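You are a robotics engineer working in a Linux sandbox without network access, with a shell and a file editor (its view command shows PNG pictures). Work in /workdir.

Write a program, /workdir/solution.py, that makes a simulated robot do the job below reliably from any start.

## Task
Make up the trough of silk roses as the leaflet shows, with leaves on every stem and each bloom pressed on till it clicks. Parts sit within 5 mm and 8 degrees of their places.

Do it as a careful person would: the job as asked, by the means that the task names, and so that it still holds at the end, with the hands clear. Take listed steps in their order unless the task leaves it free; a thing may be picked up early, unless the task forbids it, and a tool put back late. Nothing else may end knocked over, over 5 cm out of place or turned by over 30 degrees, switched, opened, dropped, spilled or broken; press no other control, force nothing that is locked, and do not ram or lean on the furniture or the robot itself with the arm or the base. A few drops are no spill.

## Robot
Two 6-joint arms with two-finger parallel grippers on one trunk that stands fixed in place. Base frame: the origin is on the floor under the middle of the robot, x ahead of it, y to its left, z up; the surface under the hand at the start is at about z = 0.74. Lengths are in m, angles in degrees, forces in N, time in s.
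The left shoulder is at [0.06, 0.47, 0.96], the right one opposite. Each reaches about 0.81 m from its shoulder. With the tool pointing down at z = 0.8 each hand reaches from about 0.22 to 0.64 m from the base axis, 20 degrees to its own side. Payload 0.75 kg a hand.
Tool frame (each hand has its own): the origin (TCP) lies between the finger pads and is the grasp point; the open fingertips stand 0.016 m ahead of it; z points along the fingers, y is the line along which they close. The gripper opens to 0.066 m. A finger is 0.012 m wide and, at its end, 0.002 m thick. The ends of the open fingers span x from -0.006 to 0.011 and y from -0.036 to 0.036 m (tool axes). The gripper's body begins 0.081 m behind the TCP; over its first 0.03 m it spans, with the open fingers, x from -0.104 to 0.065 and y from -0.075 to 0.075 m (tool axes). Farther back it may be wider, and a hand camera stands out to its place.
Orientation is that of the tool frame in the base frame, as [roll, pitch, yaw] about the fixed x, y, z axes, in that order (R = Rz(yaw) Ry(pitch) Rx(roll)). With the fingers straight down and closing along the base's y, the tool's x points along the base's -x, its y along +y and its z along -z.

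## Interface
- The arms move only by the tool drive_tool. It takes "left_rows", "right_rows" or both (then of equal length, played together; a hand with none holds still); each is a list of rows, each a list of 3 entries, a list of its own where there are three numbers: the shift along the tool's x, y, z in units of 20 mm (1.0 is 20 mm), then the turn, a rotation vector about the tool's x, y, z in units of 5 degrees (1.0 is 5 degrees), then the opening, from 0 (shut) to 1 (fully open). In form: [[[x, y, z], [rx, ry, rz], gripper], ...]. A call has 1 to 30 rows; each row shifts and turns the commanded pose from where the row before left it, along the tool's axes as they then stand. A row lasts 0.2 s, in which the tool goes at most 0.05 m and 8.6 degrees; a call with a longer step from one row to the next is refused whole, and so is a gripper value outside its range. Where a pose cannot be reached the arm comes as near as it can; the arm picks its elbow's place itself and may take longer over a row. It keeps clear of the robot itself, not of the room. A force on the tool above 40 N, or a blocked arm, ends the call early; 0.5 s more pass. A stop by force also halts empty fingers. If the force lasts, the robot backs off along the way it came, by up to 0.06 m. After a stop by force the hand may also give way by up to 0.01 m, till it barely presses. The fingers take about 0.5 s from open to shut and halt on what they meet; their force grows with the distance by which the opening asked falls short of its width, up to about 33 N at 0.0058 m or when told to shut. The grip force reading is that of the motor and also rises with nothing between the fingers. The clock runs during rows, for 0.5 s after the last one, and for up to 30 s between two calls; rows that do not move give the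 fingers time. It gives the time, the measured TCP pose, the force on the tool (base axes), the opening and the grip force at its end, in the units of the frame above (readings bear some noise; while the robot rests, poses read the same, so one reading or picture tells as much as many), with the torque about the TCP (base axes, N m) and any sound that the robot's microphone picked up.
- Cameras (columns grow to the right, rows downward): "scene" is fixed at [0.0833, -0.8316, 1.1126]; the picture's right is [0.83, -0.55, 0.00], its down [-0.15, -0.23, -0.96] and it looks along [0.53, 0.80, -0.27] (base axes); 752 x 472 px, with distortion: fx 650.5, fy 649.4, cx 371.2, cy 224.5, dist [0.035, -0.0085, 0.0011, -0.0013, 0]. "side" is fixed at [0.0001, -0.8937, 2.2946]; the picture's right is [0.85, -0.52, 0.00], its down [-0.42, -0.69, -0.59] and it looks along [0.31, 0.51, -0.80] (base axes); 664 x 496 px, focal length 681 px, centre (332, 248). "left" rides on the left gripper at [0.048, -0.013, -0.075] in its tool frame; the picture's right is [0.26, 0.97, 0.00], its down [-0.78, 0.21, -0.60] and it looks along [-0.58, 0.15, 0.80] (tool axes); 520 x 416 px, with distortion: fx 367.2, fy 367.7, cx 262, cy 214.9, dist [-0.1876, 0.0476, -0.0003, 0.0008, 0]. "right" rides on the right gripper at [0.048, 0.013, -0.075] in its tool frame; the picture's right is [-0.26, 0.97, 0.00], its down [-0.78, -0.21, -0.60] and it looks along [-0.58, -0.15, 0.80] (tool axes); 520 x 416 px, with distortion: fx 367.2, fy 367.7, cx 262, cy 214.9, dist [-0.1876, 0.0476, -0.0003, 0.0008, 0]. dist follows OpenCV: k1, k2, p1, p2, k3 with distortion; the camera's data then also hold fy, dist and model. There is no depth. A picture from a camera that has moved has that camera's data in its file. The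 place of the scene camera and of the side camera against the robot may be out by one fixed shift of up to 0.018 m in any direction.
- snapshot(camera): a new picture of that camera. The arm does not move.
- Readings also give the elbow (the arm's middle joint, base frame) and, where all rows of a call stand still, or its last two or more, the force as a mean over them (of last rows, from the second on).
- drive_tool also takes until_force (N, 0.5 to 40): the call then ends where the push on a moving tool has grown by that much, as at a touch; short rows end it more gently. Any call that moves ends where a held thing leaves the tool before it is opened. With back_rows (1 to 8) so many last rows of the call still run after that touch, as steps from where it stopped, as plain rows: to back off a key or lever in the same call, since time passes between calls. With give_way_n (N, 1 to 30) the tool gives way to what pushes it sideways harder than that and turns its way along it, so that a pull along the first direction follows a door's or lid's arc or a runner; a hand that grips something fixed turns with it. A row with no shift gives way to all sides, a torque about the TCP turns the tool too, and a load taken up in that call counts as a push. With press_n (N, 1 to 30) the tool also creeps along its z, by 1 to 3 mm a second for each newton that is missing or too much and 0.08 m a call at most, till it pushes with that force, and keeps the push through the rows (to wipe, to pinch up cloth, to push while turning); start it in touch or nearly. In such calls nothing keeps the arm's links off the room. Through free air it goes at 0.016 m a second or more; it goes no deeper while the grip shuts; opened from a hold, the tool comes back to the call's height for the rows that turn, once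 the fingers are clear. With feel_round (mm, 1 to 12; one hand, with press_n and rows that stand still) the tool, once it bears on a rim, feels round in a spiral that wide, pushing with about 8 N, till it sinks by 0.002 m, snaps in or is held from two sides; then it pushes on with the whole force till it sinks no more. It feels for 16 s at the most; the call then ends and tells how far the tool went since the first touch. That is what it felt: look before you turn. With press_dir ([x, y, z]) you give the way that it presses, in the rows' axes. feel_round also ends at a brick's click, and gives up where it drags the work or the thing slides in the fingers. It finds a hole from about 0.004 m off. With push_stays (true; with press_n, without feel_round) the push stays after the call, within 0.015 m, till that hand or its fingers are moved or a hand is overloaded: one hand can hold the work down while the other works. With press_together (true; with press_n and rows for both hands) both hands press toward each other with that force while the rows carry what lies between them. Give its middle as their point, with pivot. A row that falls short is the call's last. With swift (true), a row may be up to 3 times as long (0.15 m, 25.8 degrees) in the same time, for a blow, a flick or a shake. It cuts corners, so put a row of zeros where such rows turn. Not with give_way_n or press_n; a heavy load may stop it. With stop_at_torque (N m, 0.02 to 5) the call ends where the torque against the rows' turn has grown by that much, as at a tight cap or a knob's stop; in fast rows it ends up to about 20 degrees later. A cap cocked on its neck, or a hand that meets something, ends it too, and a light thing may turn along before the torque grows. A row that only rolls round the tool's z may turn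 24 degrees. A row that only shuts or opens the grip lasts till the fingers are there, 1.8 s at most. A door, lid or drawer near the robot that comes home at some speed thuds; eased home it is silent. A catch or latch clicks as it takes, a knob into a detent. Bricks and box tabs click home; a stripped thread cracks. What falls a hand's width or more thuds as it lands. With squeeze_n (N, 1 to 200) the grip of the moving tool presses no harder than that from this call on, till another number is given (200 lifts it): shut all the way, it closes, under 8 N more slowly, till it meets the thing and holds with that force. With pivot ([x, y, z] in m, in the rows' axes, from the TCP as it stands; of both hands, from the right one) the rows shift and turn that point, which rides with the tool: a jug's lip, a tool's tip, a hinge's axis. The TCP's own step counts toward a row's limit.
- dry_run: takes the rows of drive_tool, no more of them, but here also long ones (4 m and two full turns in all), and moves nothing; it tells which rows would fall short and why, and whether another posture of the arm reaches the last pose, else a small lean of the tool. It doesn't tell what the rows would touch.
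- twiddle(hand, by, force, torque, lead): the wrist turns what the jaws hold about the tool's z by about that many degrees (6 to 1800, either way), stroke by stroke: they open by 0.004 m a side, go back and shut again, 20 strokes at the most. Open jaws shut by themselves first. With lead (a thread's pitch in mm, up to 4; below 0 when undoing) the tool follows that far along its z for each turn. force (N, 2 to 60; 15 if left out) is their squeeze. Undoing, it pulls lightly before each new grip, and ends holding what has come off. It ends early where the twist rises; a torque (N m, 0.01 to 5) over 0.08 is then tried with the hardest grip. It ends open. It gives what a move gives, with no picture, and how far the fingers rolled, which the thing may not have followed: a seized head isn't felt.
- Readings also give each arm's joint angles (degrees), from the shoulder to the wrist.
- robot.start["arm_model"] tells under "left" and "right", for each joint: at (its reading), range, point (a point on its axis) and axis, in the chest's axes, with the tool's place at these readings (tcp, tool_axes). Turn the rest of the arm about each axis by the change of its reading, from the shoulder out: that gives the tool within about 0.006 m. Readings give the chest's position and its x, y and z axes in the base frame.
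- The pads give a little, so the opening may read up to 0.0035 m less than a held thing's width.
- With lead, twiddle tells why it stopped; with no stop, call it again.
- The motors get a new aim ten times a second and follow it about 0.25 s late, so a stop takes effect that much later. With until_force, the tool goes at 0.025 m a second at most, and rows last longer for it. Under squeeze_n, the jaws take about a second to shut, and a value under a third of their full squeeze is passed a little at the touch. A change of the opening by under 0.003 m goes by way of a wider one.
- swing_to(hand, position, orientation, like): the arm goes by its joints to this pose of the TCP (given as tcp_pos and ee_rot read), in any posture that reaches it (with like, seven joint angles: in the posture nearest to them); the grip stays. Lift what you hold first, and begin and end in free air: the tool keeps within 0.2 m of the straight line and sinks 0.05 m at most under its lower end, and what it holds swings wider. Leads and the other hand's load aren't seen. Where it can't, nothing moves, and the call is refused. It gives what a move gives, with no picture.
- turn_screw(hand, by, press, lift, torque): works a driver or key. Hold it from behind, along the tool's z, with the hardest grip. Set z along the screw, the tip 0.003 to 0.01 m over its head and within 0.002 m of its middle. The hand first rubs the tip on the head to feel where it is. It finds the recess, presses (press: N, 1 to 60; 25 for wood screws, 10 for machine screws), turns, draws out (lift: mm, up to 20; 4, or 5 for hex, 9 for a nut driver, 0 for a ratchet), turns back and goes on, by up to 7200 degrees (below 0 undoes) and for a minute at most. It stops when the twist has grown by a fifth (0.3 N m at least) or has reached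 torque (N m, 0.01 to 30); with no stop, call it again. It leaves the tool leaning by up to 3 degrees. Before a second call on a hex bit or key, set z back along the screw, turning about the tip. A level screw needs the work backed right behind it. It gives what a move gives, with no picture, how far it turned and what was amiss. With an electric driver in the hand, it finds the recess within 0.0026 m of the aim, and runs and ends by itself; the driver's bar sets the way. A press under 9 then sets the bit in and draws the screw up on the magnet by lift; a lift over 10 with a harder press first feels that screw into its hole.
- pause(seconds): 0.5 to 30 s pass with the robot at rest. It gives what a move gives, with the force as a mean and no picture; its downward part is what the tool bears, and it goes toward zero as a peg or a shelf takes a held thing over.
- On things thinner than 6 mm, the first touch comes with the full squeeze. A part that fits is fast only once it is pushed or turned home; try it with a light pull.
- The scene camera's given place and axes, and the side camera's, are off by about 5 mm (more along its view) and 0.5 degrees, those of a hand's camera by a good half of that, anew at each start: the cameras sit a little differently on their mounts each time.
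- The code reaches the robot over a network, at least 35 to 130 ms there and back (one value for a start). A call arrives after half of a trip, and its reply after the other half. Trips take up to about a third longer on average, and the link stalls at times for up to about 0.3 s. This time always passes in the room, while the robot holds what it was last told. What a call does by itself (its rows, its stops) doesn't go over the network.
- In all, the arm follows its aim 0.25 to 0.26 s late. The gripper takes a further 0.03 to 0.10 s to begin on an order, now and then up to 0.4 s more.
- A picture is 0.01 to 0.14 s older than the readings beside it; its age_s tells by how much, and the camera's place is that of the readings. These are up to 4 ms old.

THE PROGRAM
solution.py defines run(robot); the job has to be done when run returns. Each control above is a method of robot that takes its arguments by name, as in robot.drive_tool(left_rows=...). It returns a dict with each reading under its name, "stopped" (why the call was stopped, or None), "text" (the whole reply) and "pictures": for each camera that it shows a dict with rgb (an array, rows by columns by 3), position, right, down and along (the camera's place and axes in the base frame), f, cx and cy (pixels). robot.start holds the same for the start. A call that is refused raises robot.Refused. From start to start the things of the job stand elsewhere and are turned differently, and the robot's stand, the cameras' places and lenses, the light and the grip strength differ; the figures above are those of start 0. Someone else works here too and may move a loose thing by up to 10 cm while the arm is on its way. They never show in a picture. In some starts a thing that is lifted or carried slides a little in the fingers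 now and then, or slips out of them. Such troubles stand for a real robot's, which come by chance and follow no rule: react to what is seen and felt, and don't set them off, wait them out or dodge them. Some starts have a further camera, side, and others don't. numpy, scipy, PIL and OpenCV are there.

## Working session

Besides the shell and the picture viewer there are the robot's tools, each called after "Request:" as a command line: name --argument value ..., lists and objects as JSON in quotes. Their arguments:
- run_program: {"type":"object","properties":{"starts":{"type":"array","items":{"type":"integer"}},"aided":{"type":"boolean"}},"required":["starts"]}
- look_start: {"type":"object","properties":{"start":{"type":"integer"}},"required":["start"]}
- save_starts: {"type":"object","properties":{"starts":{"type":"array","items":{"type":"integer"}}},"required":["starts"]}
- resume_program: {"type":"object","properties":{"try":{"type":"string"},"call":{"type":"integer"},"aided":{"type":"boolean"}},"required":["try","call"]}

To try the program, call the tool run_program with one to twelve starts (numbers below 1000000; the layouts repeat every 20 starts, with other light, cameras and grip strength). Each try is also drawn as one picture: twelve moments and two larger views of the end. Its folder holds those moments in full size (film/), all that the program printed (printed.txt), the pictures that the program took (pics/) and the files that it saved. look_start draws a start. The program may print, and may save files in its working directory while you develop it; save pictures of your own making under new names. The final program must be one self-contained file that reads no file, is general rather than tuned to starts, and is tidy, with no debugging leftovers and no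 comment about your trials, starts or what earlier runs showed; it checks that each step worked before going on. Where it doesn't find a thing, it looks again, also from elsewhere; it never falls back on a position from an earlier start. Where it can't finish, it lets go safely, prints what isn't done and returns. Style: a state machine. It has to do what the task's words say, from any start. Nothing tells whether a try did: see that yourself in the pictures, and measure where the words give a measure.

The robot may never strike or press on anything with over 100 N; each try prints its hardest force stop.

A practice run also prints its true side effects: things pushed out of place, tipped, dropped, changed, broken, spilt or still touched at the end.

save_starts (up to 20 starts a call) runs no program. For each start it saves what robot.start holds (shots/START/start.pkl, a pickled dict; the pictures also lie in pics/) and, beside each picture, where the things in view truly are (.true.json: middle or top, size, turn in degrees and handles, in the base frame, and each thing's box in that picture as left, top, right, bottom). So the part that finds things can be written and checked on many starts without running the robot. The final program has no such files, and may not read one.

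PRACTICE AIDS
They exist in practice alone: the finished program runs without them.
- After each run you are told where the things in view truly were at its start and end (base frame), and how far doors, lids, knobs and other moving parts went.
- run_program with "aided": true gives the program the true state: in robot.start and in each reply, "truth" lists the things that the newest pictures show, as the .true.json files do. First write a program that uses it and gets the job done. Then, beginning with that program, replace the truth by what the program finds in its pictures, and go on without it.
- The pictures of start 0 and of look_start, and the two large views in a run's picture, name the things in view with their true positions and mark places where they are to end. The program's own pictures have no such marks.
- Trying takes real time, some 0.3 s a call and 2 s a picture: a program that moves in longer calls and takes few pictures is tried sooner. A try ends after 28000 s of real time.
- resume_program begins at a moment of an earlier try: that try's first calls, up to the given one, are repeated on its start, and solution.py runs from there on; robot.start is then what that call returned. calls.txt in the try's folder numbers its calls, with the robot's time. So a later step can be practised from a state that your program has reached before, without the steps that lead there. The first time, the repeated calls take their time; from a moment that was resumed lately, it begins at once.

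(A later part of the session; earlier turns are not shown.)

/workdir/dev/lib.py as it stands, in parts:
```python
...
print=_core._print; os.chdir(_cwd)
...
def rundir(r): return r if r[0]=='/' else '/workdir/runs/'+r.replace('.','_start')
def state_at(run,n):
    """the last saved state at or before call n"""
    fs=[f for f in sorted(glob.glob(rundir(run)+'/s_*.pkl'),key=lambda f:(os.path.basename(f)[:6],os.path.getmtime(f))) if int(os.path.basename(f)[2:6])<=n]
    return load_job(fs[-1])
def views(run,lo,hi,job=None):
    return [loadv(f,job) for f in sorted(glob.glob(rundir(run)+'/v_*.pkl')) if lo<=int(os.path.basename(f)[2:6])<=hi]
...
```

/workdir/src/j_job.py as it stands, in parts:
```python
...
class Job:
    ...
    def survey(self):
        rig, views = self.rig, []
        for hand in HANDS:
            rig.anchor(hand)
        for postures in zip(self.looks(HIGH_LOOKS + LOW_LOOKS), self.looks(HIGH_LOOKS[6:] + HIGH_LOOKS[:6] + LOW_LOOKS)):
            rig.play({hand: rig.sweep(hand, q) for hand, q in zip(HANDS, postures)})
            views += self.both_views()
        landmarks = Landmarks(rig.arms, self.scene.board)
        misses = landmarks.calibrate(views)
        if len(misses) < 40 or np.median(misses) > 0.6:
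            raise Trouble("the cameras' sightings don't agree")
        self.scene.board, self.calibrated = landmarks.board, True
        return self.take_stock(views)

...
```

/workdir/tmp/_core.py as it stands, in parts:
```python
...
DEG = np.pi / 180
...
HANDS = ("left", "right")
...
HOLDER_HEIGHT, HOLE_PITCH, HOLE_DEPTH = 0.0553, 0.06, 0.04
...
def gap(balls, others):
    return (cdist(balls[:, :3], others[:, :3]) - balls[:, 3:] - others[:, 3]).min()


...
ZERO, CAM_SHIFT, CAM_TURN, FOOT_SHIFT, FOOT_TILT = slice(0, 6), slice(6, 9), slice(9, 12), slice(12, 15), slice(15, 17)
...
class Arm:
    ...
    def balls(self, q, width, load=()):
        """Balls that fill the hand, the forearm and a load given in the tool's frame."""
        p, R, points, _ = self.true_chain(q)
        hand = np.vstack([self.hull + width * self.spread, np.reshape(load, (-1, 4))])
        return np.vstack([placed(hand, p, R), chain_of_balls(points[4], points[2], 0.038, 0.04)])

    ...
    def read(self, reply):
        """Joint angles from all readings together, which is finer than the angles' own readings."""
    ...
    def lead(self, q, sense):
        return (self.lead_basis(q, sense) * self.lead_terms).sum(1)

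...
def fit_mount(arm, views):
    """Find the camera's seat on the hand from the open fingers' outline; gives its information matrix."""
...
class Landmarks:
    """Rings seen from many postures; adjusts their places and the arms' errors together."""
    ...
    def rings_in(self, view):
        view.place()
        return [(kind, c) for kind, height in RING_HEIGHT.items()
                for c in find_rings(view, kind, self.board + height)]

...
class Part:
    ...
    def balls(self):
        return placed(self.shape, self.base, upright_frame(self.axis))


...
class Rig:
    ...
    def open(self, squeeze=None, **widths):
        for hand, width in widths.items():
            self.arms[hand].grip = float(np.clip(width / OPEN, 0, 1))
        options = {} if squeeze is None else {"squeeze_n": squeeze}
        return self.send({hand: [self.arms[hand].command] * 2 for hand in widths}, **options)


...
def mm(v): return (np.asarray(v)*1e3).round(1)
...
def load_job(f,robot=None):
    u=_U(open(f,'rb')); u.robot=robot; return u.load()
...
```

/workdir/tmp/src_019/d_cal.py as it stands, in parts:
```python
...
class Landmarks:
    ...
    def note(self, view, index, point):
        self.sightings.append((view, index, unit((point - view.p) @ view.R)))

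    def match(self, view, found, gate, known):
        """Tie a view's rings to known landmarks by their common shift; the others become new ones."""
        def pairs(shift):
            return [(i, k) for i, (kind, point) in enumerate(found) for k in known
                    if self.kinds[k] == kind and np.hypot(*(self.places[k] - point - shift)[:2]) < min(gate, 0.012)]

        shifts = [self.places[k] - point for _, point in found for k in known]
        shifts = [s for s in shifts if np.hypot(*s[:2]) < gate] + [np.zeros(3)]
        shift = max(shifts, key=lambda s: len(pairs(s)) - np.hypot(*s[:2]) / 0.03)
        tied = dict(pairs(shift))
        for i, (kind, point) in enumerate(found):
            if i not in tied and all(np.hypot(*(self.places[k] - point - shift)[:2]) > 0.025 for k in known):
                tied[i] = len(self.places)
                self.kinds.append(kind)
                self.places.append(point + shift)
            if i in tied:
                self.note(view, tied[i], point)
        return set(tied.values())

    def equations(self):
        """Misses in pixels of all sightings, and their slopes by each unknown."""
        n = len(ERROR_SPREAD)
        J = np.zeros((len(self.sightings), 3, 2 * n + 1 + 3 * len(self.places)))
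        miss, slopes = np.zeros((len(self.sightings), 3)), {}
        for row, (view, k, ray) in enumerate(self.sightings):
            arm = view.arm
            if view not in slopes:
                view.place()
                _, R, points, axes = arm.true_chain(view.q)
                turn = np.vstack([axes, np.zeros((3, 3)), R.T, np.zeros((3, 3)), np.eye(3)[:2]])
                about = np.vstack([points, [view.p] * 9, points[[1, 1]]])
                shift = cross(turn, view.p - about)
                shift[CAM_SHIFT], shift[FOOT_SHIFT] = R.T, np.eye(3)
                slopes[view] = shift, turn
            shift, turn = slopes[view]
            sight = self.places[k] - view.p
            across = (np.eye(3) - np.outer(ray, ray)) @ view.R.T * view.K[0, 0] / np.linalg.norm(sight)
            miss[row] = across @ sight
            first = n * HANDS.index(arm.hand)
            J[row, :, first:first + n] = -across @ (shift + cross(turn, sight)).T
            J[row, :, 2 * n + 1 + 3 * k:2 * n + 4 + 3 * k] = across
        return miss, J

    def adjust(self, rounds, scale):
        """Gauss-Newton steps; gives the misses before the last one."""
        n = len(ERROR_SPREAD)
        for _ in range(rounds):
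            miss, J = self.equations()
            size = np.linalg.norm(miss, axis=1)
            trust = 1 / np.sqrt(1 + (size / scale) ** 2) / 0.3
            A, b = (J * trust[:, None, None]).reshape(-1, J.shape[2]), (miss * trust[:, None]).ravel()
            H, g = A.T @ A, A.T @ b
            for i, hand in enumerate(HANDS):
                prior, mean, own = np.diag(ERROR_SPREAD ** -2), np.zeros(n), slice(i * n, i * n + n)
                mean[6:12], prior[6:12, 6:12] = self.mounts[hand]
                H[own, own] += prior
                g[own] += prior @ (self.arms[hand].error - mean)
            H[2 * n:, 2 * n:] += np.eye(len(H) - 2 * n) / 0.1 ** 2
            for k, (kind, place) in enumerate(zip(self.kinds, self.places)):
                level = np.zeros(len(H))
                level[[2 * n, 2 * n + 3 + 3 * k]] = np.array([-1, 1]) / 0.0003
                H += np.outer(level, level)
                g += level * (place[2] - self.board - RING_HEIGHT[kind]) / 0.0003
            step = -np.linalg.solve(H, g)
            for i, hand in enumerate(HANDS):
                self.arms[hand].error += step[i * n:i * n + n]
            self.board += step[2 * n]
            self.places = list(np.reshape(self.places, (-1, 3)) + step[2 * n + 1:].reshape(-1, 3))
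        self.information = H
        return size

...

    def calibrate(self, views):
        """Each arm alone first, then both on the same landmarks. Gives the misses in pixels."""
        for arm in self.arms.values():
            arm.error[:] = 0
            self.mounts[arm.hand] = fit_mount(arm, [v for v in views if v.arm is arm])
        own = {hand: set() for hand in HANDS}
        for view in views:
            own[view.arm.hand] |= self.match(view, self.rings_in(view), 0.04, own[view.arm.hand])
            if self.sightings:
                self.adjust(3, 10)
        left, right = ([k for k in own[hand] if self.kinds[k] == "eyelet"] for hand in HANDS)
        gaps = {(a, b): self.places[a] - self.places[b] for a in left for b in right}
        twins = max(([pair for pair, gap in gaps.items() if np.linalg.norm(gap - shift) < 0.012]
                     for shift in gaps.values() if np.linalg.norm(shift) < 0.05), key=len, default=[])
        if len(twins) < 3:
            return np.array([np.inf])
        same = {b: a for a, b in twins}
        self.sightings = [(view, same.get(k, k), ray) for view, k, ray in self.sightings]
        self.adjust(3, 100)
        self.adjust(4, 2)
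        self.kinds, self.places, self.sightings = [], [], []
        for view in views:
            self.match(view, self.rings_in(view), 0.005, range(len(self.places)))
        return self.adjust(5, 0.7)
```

```bash
cd /workdir/dev; cat > c2.py <<'E'
from lib import *
run=sys.argv[1]
job=state_at(run,0); V=[v for v in views(run,0,56,job) if 'survey' in v.name]
L=Landmarks(job.rig.arms,job.scene.board)
for h in HANDS:
    e,_=fit_mount(job.rig.arms[h],[v for v in V if v.hand==h]); print(h,mm(e[:3]),(e[3:]/DEG).round(2))
for v in V:
    if v.hand=='left': print(v.name,(v.q/DEG).round(),mm(v.p),[f'{k[0]}{p[0]*1e3:.0f},{p[1]*1e3:.0f}' for k,p in L.rings_in(v)])
E
python c2.py 022.108; python c2.py 022.107 | head -6
```

```text
left [ 2.5 -3.3 -2.2] [-0.07 -0.03  0.07]
right [ 3.6  3.5 -6.5] [-0.02 -0.31  0.05]
0004_survey_left [ 49.  -5. 115.  13.  37.   8.] [ 255.5  176.8 1038.6] ['e460,-144', 'e463,-85', 'e466,-26', 'e468,33', 'e471,94', 'e474,155']
0007_survey_left [  6. -42. 145.  39.  60.  17.] [ 192.   353.2 1068.7] ['e436,17', 'e440,69', 'e443,123', 'e447,177', 'h469,342', 'h473,417']
0010_survey_left [ 46.  22.  74. -17.  74. 135.] [ 434.    95.5 1070.5] ['e470,161', 'h484,259', 'h486,338', 'h488,417']
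0013_survey_left [ -2.  26.  70.  20. 107.  -2.] [ 453.1  435.1 1087.5] ['e457,85', 'e458,136', 'e458,189', 'h469,276']
0016_survey_left [ 70.  17.  80. -14. 102.  26.] [ 183.   124.8 1077.9] ['e481,-101', 'e483,-38', 'e484,25', 'e486,87', 'e488,150']
0019_survey_left [ 42.  28.  62.   4.  94. -26.] [ 383.9  178.7 1075. ] ['e465,-129', 'e466,-73', 'e467,-15', 'e468,43', 'e469,102', 'e470,162']
0022_survey_left [ 32.  33.  55.  -9. 109. -58.] [ 460.3  279.  1085. ] ['e466,-5', 'e467,51', 'e468,108', 'e468,166', 'h481,336']
0025_survey_left [  15.   44.   34.   -3.  107. -120.] [ 601.2  380.8 1072.2] ['e471,176', 'e473,122', 'e474,68', 'e475,16', 'e477,-36', 'h477,339', 'h479,267']
0028_survey_left [ 26.  36.  48.  12.  86. -99.] [ 554.9  253.5 1061.9] ['e469,111', 'e468,168', 'e470,55', 'e471,-54', 'e470,0', 'e472,-107']
0031_survey_left [  25.   36.   43.   25.   85. -118.] [ 570.2  222.7 1097.4] ['e469,110', 'e471,53', 'e472,-3', 'e473,-57', 'e474,-111']
0034_survey_left [  -3.  -16.  125.   32.   48. -135.] [ 385.5  482.7 1048.3] ['e444,85', 'e446,136', 'e448,188', 'h462,273']
0037_survey_left [ 22. -28. 133. -25.  55. -35.] [ 278.2  457.9 1059.8] ['e451,52', 'e455,107', 'e458,164', 'h480,330', 'h484,406']
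0040_survey_left [ 32.   5. 119.  10.  28. -15.] [346.5 269.5 952.2] ['e455,99', 'e459,156', 'h476,251']
0043_survey_left [ 42.   2. 124. -46.  46.  86.] [325.7 264.7 952.4] ['h483,322']
0046_survey_left [ 19. -10. 138.   1.  22.  -1.] [306.6 371.  948.3] ['e450,161', 'h474,326', 'h480,402']
0049_survey_left [  2.  -3. 131.  45.  34. -70.] [349.2 420.7 948.9] ['e441,183']
0052_survey_left [-12.  -4. 130.  42.  32. -61.] [357.7 492.9 958.3] []
0055_survey_left [  6. -14. 138.  -8.  16.  12.] [336.7 428.7 974.1] []
left [-5.5  1.1  6.2] [-0.12 -0.14 -0.18]
right [-3.6  2.1 -1.6] [ 0.14 -0.19  0.06]
0004_survey_left [ 49.  -5. 115.  13.  37.   8.] [ 255.3  179.  1038.1] ['e465,-156', 'e465,-93', 'e466,-31', 'e467,31', 'e467,92', 'e468,154']
0007_survey_left [  6. -42. 145.  39.  60.  16.] [ 188.9  353.3 1068.3] ['e458,46', 'e460,104', 'e462,163', 'h477,334', 'h479,410']
0010_survey_left [ 46.  21.  74. -17.  74. 135.] [ 432.4   93.7 1074.1] ['e461,159', 'h473,255', 'h474,331']
0013_survey_left [ -2.  26.  70.  20. 107.  -2.] [ 451.3  436.9 1086.9] ['e459,111', 'e460,169', 'h471,261', 'h472,334', 'h473,408']
```

```bash
cd /workdir; python - <<'E'
def sub(f,a,b,n=1):
    s=open(f).read(); assert s.count(a)==n,(f,a,s.count(a)); open(f,'w').write(s.replace(a,b))
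D='src/d_cal.py'; J='src/j_job.py'
s=open(D).read(); a=s.index("    def match(self"); b=s.index("    def equations(self):")
s=s[:a]+'''    def match(self, view, gate):
        """Tie a view's rings to known landmarks by their common shift; the others become new ones."""
        found, known = self.rings_in(view), range(len(self.places))

        def pairs(shift):
            return [(i, k) for i, (kind, point) in enumerate(found) for k in known
                    if self.kinds[k] == kind and np.hypot(*(self.places[k] - point - shift)[:2]) < min(gate, 0.012)]

        shifts = [self.places[k] - point for _, point in found for k in known]
        shifts = [s for s in shifts if np.hypot(*s[:2]) < gate] + [np.zeros(3)]
        shift = max(shifts, key=lambda s: len(pairs(s)) - np.hypot(*s[:2]) / 0.03)
        tied = dict(pairs(shift))
        for i, (kind, point) in enumerate(found):
            if i not in tied and all(np.hypot(*(self.places[k] - point - shift)[:2]) > 0.025 for k in known):
                tied[i] = len(self.places)
                self.kinds.append(kind)
                self.places.append(point + shift)
            if i in tied:
                self.note(view, tied[i], point)

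'''+s[b:]
a=s.index("    def calibrate(self")
s=s[:a]+'''    def calibrate(self, views):
        """Begin with the views that show all six eyelets, which can't be mistaken. True if all sightings then agree."""
        for arm in self.arms.values():
            arm.error[:] = 0
            self.mounts[arm.hand] = fit_mount(arm, [v for v in views if v.arm is arm])
        rows = {view: sorted((c for kind, c in self.rings_in(view) if kind == "eyelet"), key=lambda c: c[1]) for view in views}
        whole = [view for view, row in rows.items()
                 if len(row) == 6 and np.abs(np.linalg.norm(np.diff(row, axis=0), axis=1) - HOLE_PITCH).max() < 0.015]
        if not whole:
            return False
        self.kinds, self.places = ["eyelet"] * 6, list(np.mean([rows[view] for view in whole], 0))
        for view in whole:
            for k, point in enumerate(rows[view]):
                self.note(view, k, point)
        self.adjust(5, 100)
        for view in sorted((view for view in views if view not in whole), key=lambda view: -len(rows[view])):
            self.match(view, 0.028)
            self.adjust(2, 5)
        self.adjust(3, 2)
        self.kinds, self.places, self.sightings = [], [], []
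        for view in views:
            self.match(view, 0.005)
        misses = self.adjust(5, 0.7) if self.sightings else []
        good = [view.arm.hand for (view, _, _), miss in zip(self.sightings, misses) if miss < 0.7]
        return len(good) > 0.75 * len(misses) and min(map(good.count, HANDS)) >= 30


'''
s=s.replace("        self.information = H\n","")
open(D,'w').write(s)
sub(J,'''        misses = landmarks.calibrate(views)
        if len(misses) < 40 or np.median(misses) > 0.6:
''','''        if not landmarks.calibrate(views):
''')
E
cat > dev/c1.py <<'E'
"""calibration replay"""
from lib import *
NOM=np.array([[.46,.01+(k-2.5)*.06] for k in range(6)]+[[.47,y] for y in(.405,.33,.255)]+[[.44,y] for y in(-.235,-.31,-.385)])
for run in sys.argv[1:]:
    job=state_at(run,0); V=[v for v in views(run,0,56,job) if 'survey' in v.name]
    L=Landmarks(job.rig.arms,job.scene.board); t=time.process_time(); first=[]; a0=L.adjust
    def adjust(r,s):
        if not first: first.append([sum(x[0].hand==h for x in L.sightings)//6 for h in HANDS])
        return a0(r,s)
    L.adjust=adjust; ok=L.calibrate(V); m=a0(1,.7); out=f'{run} {ok} whole {first[0]} places {len(L.places)}'
    for h in HANDS:
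        own=np.array([s[0].hand==h for s in L.sightings]); out+=f' | n{own.sum()} good {(m[own]<.7).sum()} z{(job.rig.arms[h].error[ZERO]/DEG).round().astype(int)}'
    print(out,f'{time.process_time()-t:.0f}s',flush=True)
E
cd dev; (python c1.py 022.108 022.106 022.107 022.109 022.110 022.111 022.112 022.113 022.114 022.115 022.116 022.117 > ../tmp/o1.txt 2>&1 &  python c1.py 019.100 019.101 019.102 019.103 019.104 019.105 018.6 018.7 018.8 018.9 018.12 018.13 > ../tmp/o2.txt 2>&1; wait); cat ../tmp/o1.txt ../tmp/o2.txt
```

```text
022.108 True whole [3, 5] places 12 | n71 good 70 z[-1  0  0  3  1  0] | n70 good 70 z[0 1 0 1 0 1] 26s
022.106 True whole [4, 2] places 12 | n68 good 68 z[ 0  0  0  1 -2 -2] | n71 good 70 z[-1 -1  0  4  0  2] 27s
022.107 True whole [3, 4] places 12 | n67 good 67 z[-1  1  0  1  0  1] | n71 good 71 z[0 0 0 1 0 1] 22s
022.109 True whole [2, 4] places 13 | n70 good 60 z[-1  1  0  4  0 -1] | n70 good 68 z[ 0  0  0  1  0 -1] 21s
022.110 True whole [4, 4] places 12 | n65 good 65 z[ 1  0 -1 -2 -1  2] | n72 good 72 z[0 0 0 1 0 3] 24s
022.111 True whole [4, 3] places 12 | n69 good 69 z[ 1  0  0 -1 -1 -1] | n69 good 67 z[-1  0  0  1  0  1] 24s
022.112 True whole [4, 4] places 17 | n64 good 64 z[ 1  0  0 -3  1 -1] | n68 good 65 z[ 0  0  0  1  1 -3] 21s
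022.113 True whole [4, 1] places 12 | n67 good 67 z[ 1  0 -1 -2 -1  1] | n68 good 55 z[-2  0  0  4  2 -1] 22s
022.114 True whole [3, 4] places 12 | n65 good 65 z[ 0  1  0  1 -1  1] | n71 good 71 z[-1  0  0  2 -1  2] 19s
022.115 True whole [3, 2] places 12 | n71 good 70 z[-1  0  0  1  2 -1] | n70 good 70 z[-1  0  0  3  0 -2] 20s
022.116 True whole [2, 4] places 12 | n71 good 65 z[-1  0  0  5  0 -1] | n67 good 67 z[-1  0  0  0  1 -2] 19s
022.117 True whole [5, 4] places 12 | n65 good 65 z[ 1  0 -1 -3 -1 -1] | n66 good 66 z[ 1  0  0 -2 -1 -2] 19s
019.100 True whole [4, 5] places 12 | n66 good 64 z[ 1  0  0 -4 -1  5] | n71 good 68 z[ 0  0  0  0 -1 -1] 26s
019.101 True whole [4, 1] places 14 | n65 good 64 z[ 1  0  1 -4  0 -1] | n59 good 59 z[ 0 -1  0  0  2 -3] 28s
019.102 True whole [4, 4] places 12 | n67 good 67 z[-1  0  0  2  0  1] | n69 good 68 z[ 0  0  0  1 -1  0] 23s
019.103 True whole [4, 5] places 12 | n67 good 67 z[ 0  0 -1  2  0  4] | n68 good 68 z[0 0 0 0 1 2] 25s
019.104 True whole [4, 3] places 12 | n71 good 71 z[0 0 0 2 0 2] | n62 good 61 z[ 1  0  0 -3  0 -2] 27s
019.105 True whole [5, 5] places 12 | n68 good 68 z[ 0  0  0 -3  2  0] | n72 good 70 z[ 0  0  0  1 -1 -2] 23s
018.6 True whole [4, 2] places 13 | n72 good 72 z[ 0  0  0  1 -1 -2] | n71 good 71 z[-1  0  0  4  0  2] 22s
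018.7 True whole [3, 3] places 12 | n69 good 69 z[-1  0  1  1  0  0] | n68 good 68 z[0 0 0 1 0 1] 20s
018.8 True whole [3, 4] places 12 | n65 good 64 z[-1  0  0  3  1  0] | n66 good 64 z[0 1 0 1 0 1] 19s
018.9 True whole [2, 4] places 12 | n71 good 71 z[-1  0  0  4  0 -1] | n69 good 69 z[ 0  0  0  1  0 -1] 20s
018.12 True whole [4, 4] places 12 | n65 good 65 z[ 1  0  0 -3  1 -1] | n71 good 71 z[ 0  0  0  1  1 -3] 19s
018.13 True whole [5, 2] places 12 | n70 good 70 z[ 1  0 -1 -2 -1  1] | n69 good 56 z[-2  0  0  4  2 -1] 20s
```

```bash
cd /workdir/runs; tail -32 022_start115/log.txt | head -16 | cut -c1-220; tail -40 022_start115/calls.txt | head -32 | cut -c1-200
```

```text
834 straighten->release t=1562 cpu 2.4 w 0.0115 hold [1.2 0.  1.8] dip -12.3 
843 release->verify t=1574 cpu 0.1 
852 verify->straighten t=1574 cpu 0.0 bloom 4 views 2 top off [-1.9  3.8 -0. ] foot [0.6 1.5] bias [0. 0.]  | 
852 straighten->release t=1588 cpu 0.2 w 0.011 hold [-1.4  0.  -5. ] dip -12.1 
859 release->verify t=1600 cpu 0.1 
868 verify->straighten t=1600 cpu 0.0 bloom 4 views 2 top off [-3.3 -4.3 -0.1] foot [-0.5 -0.8] bias [ 0.6 -1.2]  | 
868 straighten->release t=1614 cpu 0.2 w 0.0115 hold [0.9 0.  4.1] dip -12.1 
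875 release->verify t=1625 cpu 0.1 
884 verify->straighten t=1625 cpu 0.0 bloom 4 views 2 top off [-2.1  4.8 -0.1] foot [0.2 1. ] bias [1.5 0.2]  | 
PRINT straighten: the right hand missed the red bloom
884 straighten->recover t=1639 cpu 0.2 
PRINT recover: it found no way there; nothing moved
891 recover->recover t=1639 cpu 0.0 
PRINT recover: it found no way there; nothing moved
892 recover->recover t=1639 cpu 0.0 
PRINT recover: it found no way there; nothing moved
860 1589.7 s drive_tool
861 1591.3 s drive_tool
862 1592.9 s drive_tool
863 1594.5 s drive_tool
864 1595.7 s drive_tool
865 1598.3 s drive_tool
866 1599.5 s drive_tool
867 1599.6 s snapshot
868 1599.7 s snapshot
869 1601.7 s drive_tool
870 1603.7 s drive_tool
871 1605.7 s drive_tool
872 1607.5 s drive_tool
873 1609.1 s drive_tool
874 1610.7 s drive_tool
875 1613.6 s drive_tool
876 1615.2 s drive_tool
877 1616.8 s drive_tool
878 1618.4 s drive_tool
879 1620.0 s drive_tool
880 1621.2 s drive_tool
881 1623.8 s drive_tool
882 1625.0 s drive_tool
883 1625.1 s snapshot
884 1625.2 s snapshot
885 1627.2 s drive_tool
886 1629.0 s drive_tool
887 1631.2 s drive_tool
888 1633.2 s drive_tool
889 1635.0 s drive_tool
890 1636.8 s drive_tool
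891 1639.4 s drive_tool
```

```bash
cd /workdir/dev; cat > p1.py <<'E'
from lib import *
run=sys.argv[1]
for f in sorted(glob.glob(rundir(run)+'/s_*.pkl')):
    n=int(os.path.basename(f)[2:6])
    if int(sys.argv[2])<=n<=int(sys.argv[3]):
        job=load_job(f); out=os.path.basename(f)[2:-4]
        for h,a in job.rig.arms.items():
            if len(sys.argv)>4 and h!=sys.argv[4]: continue
            out+=f' {h[0]} q{(a.q/DEG).round(1)} cmd-q{((a.command-a.q)/DEG).round(1)} lead{(a.lead(a.q,np.zeros(6))/DEG).round(1)} F{a.force}'
        A=list(job.rig.arms.values()); print(out,'gap %.3f'%gap(A[0].balls(A[0].q,A[0].width),A[1].balls(A[1].q,A[1].width)))
print((a.limits.T/DEG).round())
E
python p1.py 022.115 800 893 right; python p1.py 019.101 795 890 right
```

```text
0808_straighten r q[41.8 19.3 86.7 -3.8 33.3  2.2] cmd-q[ 0.2 -0.9 -0.5 -0.  -0.  -0. ] lead[-0.  -1.4 -0.5 -0.1 -0.1  0.1] F[0.2 0.4 0.6] gap 0.018
0808_verify r q[41.8 19.3 86.7 -3.8 33.3  2.2] cmd-q[ 0.2 -0.9 -0.5 -0.  -0.  -0. ] lead[-0.  -1.4 -0.5 -0.1 -0.1  0.1] F[0.2 0.4 0.6] gap 0.018
0818_release r q[ 56.   56.9  61.   56.9 -65.8 -50.3] cmd-q[ 0.  -1.9 -0.5 -0.5 -0.  -0.1] lead[ 0.  -1.7 -0.5 -0.5 -0.1  0.1] F[-0.3 -0.3  0.6] gap 0.321
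0826_verify r q[ 61.   52.7  72.   57.7 -73.  -45.6] cmd-q[-0.1 -1.7 -0.2 -0.3 -0.1  0. ] lead[-0.  -1.6 -0.6 -0.5 -0.1  0.1] F[ 5.9 10.4 -2.7] gap 0.310
0830_choose r q[42.4 20.1 86.2 -4.3 33.2  2.8] cmd-q[-0.1 -1.2 -0.9  0.4  0.3 -0.5] lead[-0.1 -1.3 -0.7 -0.1 -0.   0.1] F[ 0.2  0.4 -0.9] gap 0.396
0830_verify r q[42.4 20.1 86.2 -4.3 33.2  2.8] cmd-q[-0.1 -1.2 -0.9  0.4  0.3 -0.5] lead[-0.1 -1.3 -0.7 -0.1 -0.   0.1] F[ 0.2  0.4 -0.9] gap 0.396
0834_straighten r q[ 51.4  21.6  92.9 -61.9  34.3  80.1] cmd-q[ 0.1 -1.3 -0.4 -0.   0.1 -0.2] lead[ 0.  -1.3 -0.6 -0.3  0.1  0. ] F[ 3.1  2.2 -0.4] gap 0.017
0843_release r q[ 51.   49.1  84.3  41.7 -67.6 -30.9] cmd-q[-1.  -1.7 -0.4  0.2 -0.2  0.4] lead[-0.7 -1.6 -0.6 -0.2 -0.2  0.1] F[-8.8 -3.7 -0.3] gap -0.001
0852_straighten r q[ 54.4  45.6  95.3  43.9 -75.4 -27.1] cmd-q[ 0.1 -1.4 -0.5  0.1 -0.2 -0.3] lead[-1.  -1.5 -0.5 -0.1 -0.2  0.1] F[-0.6  0.1 -1.9] gap 0.015
0852_verify r q[ 54.4  45.6  95.3  43.9 -75.4 -27.1] cmd-q[ 0.1 -1.4 -0.5  0.1 -0.2 -0.3] lead[-1.  -1.5 -0.5 -0.1 -0.2  0.1] F[-0.6  0.1 -1.9] gap 0.015
0859_release r q[ 49.6  49.1  84.3  42.  -67.6 -30.4] cmd-q[-0.1 -1.8 -0.5 -0.  -0.2 -0.1] lead[-1.  -1.7 -0.5 -0.1 -0.2  0.1] F[-1.8 -0.7  0. ] gap 0.001
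0868_straighten r q[ 53.7  46.5  93.3  44.2 -74.5 -27.3] cmd-q[-0.2 -1.9  0.3 -0.4 -0.   0.2] lead[-0.5 -1.6 -0.5 -0.1 -0.2  0.1] F[ 4.5  6.3 -4.4] gap 0.015
0868_verify r q[ 53.7  46.5  93.3  44.2 -74.5 -27.3] cmd-q[-0.2 -1.9  0.3 -0.4 -0.   0.2] lead[-0.5 -1.6 -0.5 -0.1 -0.2  0.1] F[ 4.5  6.3 -4.4] gap 0.015
0875_release r q[ 54.   53.2  75.3  54.4 -72.5 -41.3] cmd-q[-1.4 -2.  -0.3 -0.1 -0.2  0.2] lead[-0.9 -1.9 -0.5 -0.2 -0.2  0.1] F[-8.2 -0.6 -0.5] gap -0.003
0884_straighten r q[ 57.6  50.2  84.2  56.8 -79.3 -37.7] cmd-q[ 0.2 -1.6 -0.2 -0.3 -0.2  0. ] lead[-1.4 -1.9 -0.4 -0.2 -0.2  0.1] F[ 4.9  8.1 -4.3] gap 0.003
0884_verify r q[ 57.6  50.2  84.2  56.8 -79.3 -37.7] cmd-q[ 0.2 -1.6 -0.2 -0.3 -0.2  0. ] lead[-1.4 -1.9 -0.4 -0.2 -0.2  0.1] F[ 4.9  8.1 -4.3] gap 0.003
0891_recover r q[ 49.2  48.9  84.4  42.2 -67.6 -30.4] cmd-q[-0.1 -1.7 -0.3 -0.3 -0.2  0. ] lead[-1.4 -1.8 -0.4 -0.1 -0.2  0.1] F[ 2.9  4.  -3.1] gap -0.001
0892_recover r q[ 49.2  48.9  84.4  42.2 -67.6 -30.4] cmd-q[-0.1 -1.7 -0.3 -0.3 -0.2  0. ] lead[-1.4 -1.8 -0.4 -0.1 -0.2  0.1] F[ 2.9  4.  -3.1] gap -0.001
0893_recover r q[ 49.2  48.9  84.4  42.2 -67.6 -30.4] cmd-q[-0.1 -1.7 -0.3 -0.3 -0.2  0. ] lead[-1.4 -1.8 -0.4 -0.1 -0.2  0.1] F[ 2.9  4.  -3.1] gap -0.001
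[[-175. -104.    2. -175. -105. -175.]
 [ 175.   70.  178.  175.  126.  175.]]
0795_straighten r q[ 14.9 -20.  109.9   0.2  64.9   0.2] cmd-q[-0.  -0.6 -0.3 -0.1 -0.  -0. ] lead[-0.1 -0.7 -0.4  0.1 -0.1  0.1] F[0.4 0.4 0.5] gap 0.369
0804_release r q[ 55.3  56.2  62.4  59.3 -67.3 -49.1] cmd-q[ 0.1 -1.8 -0.5 -0.3 -0.2 -0.1] lead[ 0.  -1.9 -0.2 -0.4 -0.2  0.1] F[2.5 2.6 1.2] gap 0.315
0810_verify r q[ 60.1  51.5  74.3  60.6 -74.5 -43.5] cmd-q[-0.  -1.6 -0.5 -0.2 -0.  -0.3] lead[ 0.  -1.8 -0.2 -0.4 -0.1  0.1] F[ 1.8  2.1 -1.2] gap 0.309
0814_choose r q[40.8 19.8 87.  -0.7 32.5  3.8] cmd-q[ 0.1 -1.3 -0.7  0.2 -0.1 -0.2] lead[ 0.  -1.4 -0.5 -0.  -0.1  0.2] F[-0.9 -1.8 -3.2] gap 0.393
0814_verify r q[40.8 19.8 87.  -0.7 32.5  3.8] cmd-q[ 0.1 -1.3 -0.7  0.2 -0.1 -0.2] lead[ 0.  -1.4 -0.5 -0.  -0.1  0.2] F[-0.9 -1.8 -3.2] gap 0.393
0818_straighten r q[ 50.4  21.6  93.1 -57.9  33.   80.7] cmd-q[ 0.  -1.2 -0.5  0.  -0.  -0.1] lead[ 0.  -1.3 -0.4 -0.3 -0.   0.2] F[ 1.9  2.3 -0.1] gap 0.017
0828_release r q[ 50.1  49.5  85.   43.7 -70.2 -29.9] cmd-q[-0.8 -1.8 -0.4 -0.1 -0.3  0.3] lead[-0.5 -1.8 -0.4 -0.2 -0.2  0.2] F[-9.  -3.5  0.4] gap -0.001
0836_straighten r q[ 53.6  45.2  96.   46.6 -76.2 -25.4] cmd-q[ 0.1 -1.6  0.1  0.2 -0.2 -0.1] lead[-0.9 -1.7 -0.4 -0.  -0.3  0.4] F[ 3.1  5.2 -1.4] gap 0.031
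0836_verify r q[ 53.6  45.2  96.   46.6 -76.2 -25.4] cmd-q[ 0.1 -1.6  0.1  0.2 -0.2 -0.1] lead[-0.9 -1.7 -0.4 -0.  -0.3  0.4] F[ 3.1  5.2 -1.4] gap 0.031
0844_recover r q[ 48.4  49.2  85.1  44.6 -70.6 -28.1] cmd-q[ 0.2 -1.9 -0.2 -0.2 -0.2  0.1] lead[-0.9 -1.8 -0.3 -0.1 -0.3  0.3] F[ 0.6  0.1 -3.2] gap -0.002
0854_choose r q[ 14.3 -20.3 110.1  -0.1  64.8   0.8] cmd-q[-0.2 -0.5 -0.5  0.3 -0.  -0.5] lead[-0.9 -0.7 -0.5  0.2 -0.2  0.2] F[ 1.8  0.4 -1.4] gap 0.628
0854_verify r q[ 14.3 -20.3 110.1  -0.1  64.8   0.8] cmd-q[-0.2 -0.5 -0.5  0.3 -0.  -0.5] lead[-0.9 -0.7 -0.5  0.2 -0.2  0.2] F[ 1.8  0.4 -1.4] gap 0.628
0858_straighten r q[ 27.2  18.2  95.3  29.   31.7 -41. ] cmd-q[ 0.  -1.3 -0.3  0.5 -0.2 -0.4] lead[-0.9 -1.3 -0.4  0.4 -0.2  0.2] F[ 1.8  0.2 -1. ] gap 0.042
0869_release r q[ 48.9  49.8  85.5  43.2 -72.  -28.3] cmd-q[-0.  -1.9 -0.2 -0.  -0.2 -0.1] lead[-0.9 -1.7 -0.2 -0.  -0.2  0.1] F[ 5.2  5.5 -0.2] gap 0.399
0877_verify r q[ 51.8  46.2  94.7  47.  -75.6 -25. ] cmd-q[-0.1 -1.9 -0.1 -0.1  0.1 -0.2] lead[-0.9 -1.6 -0.2 -0.  -0.2  0.1] F[ 6.7  7.  -6.4] gap 0.406
0881_choose r q[ 31.1  15.6  99.1  17.4  25.8 -21.9] cmd-q[ 0.  -1.1 -0.5  0.2  0.1 -0.1] lead[-0.9 -1.3 -0.4  0.3 -0.1  0.1] F[ 0.8  1.4 -0.8] gap 0.477
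0881_verify r q[ 31.1  15.6  99.1  17.4  25.8 -21.9] cmd-q[ 0.  -1.1 -0.5  0.2  0.1 -0.1] lead[-0.9 -1.3 -0.4  0.3 -0.1  0.1] F[ 0.8  1.4 -0.8] gap 0.477
0885_straighten r q[ 41.4  15.3 106.4 -37.3  25.1  57.6] cmd-q[ 0.2 -1.2 -0.4 -0.7  0.5  0.7] lead[-0.9 -1.2 -0.4  0.   0.   0.1] F[2.6 2.1 0.8] gap 0.031
[[-175. -104.    2. -175. -105. -175.]
 [ 175.   70.  178.  175.  126.  175.]]
```

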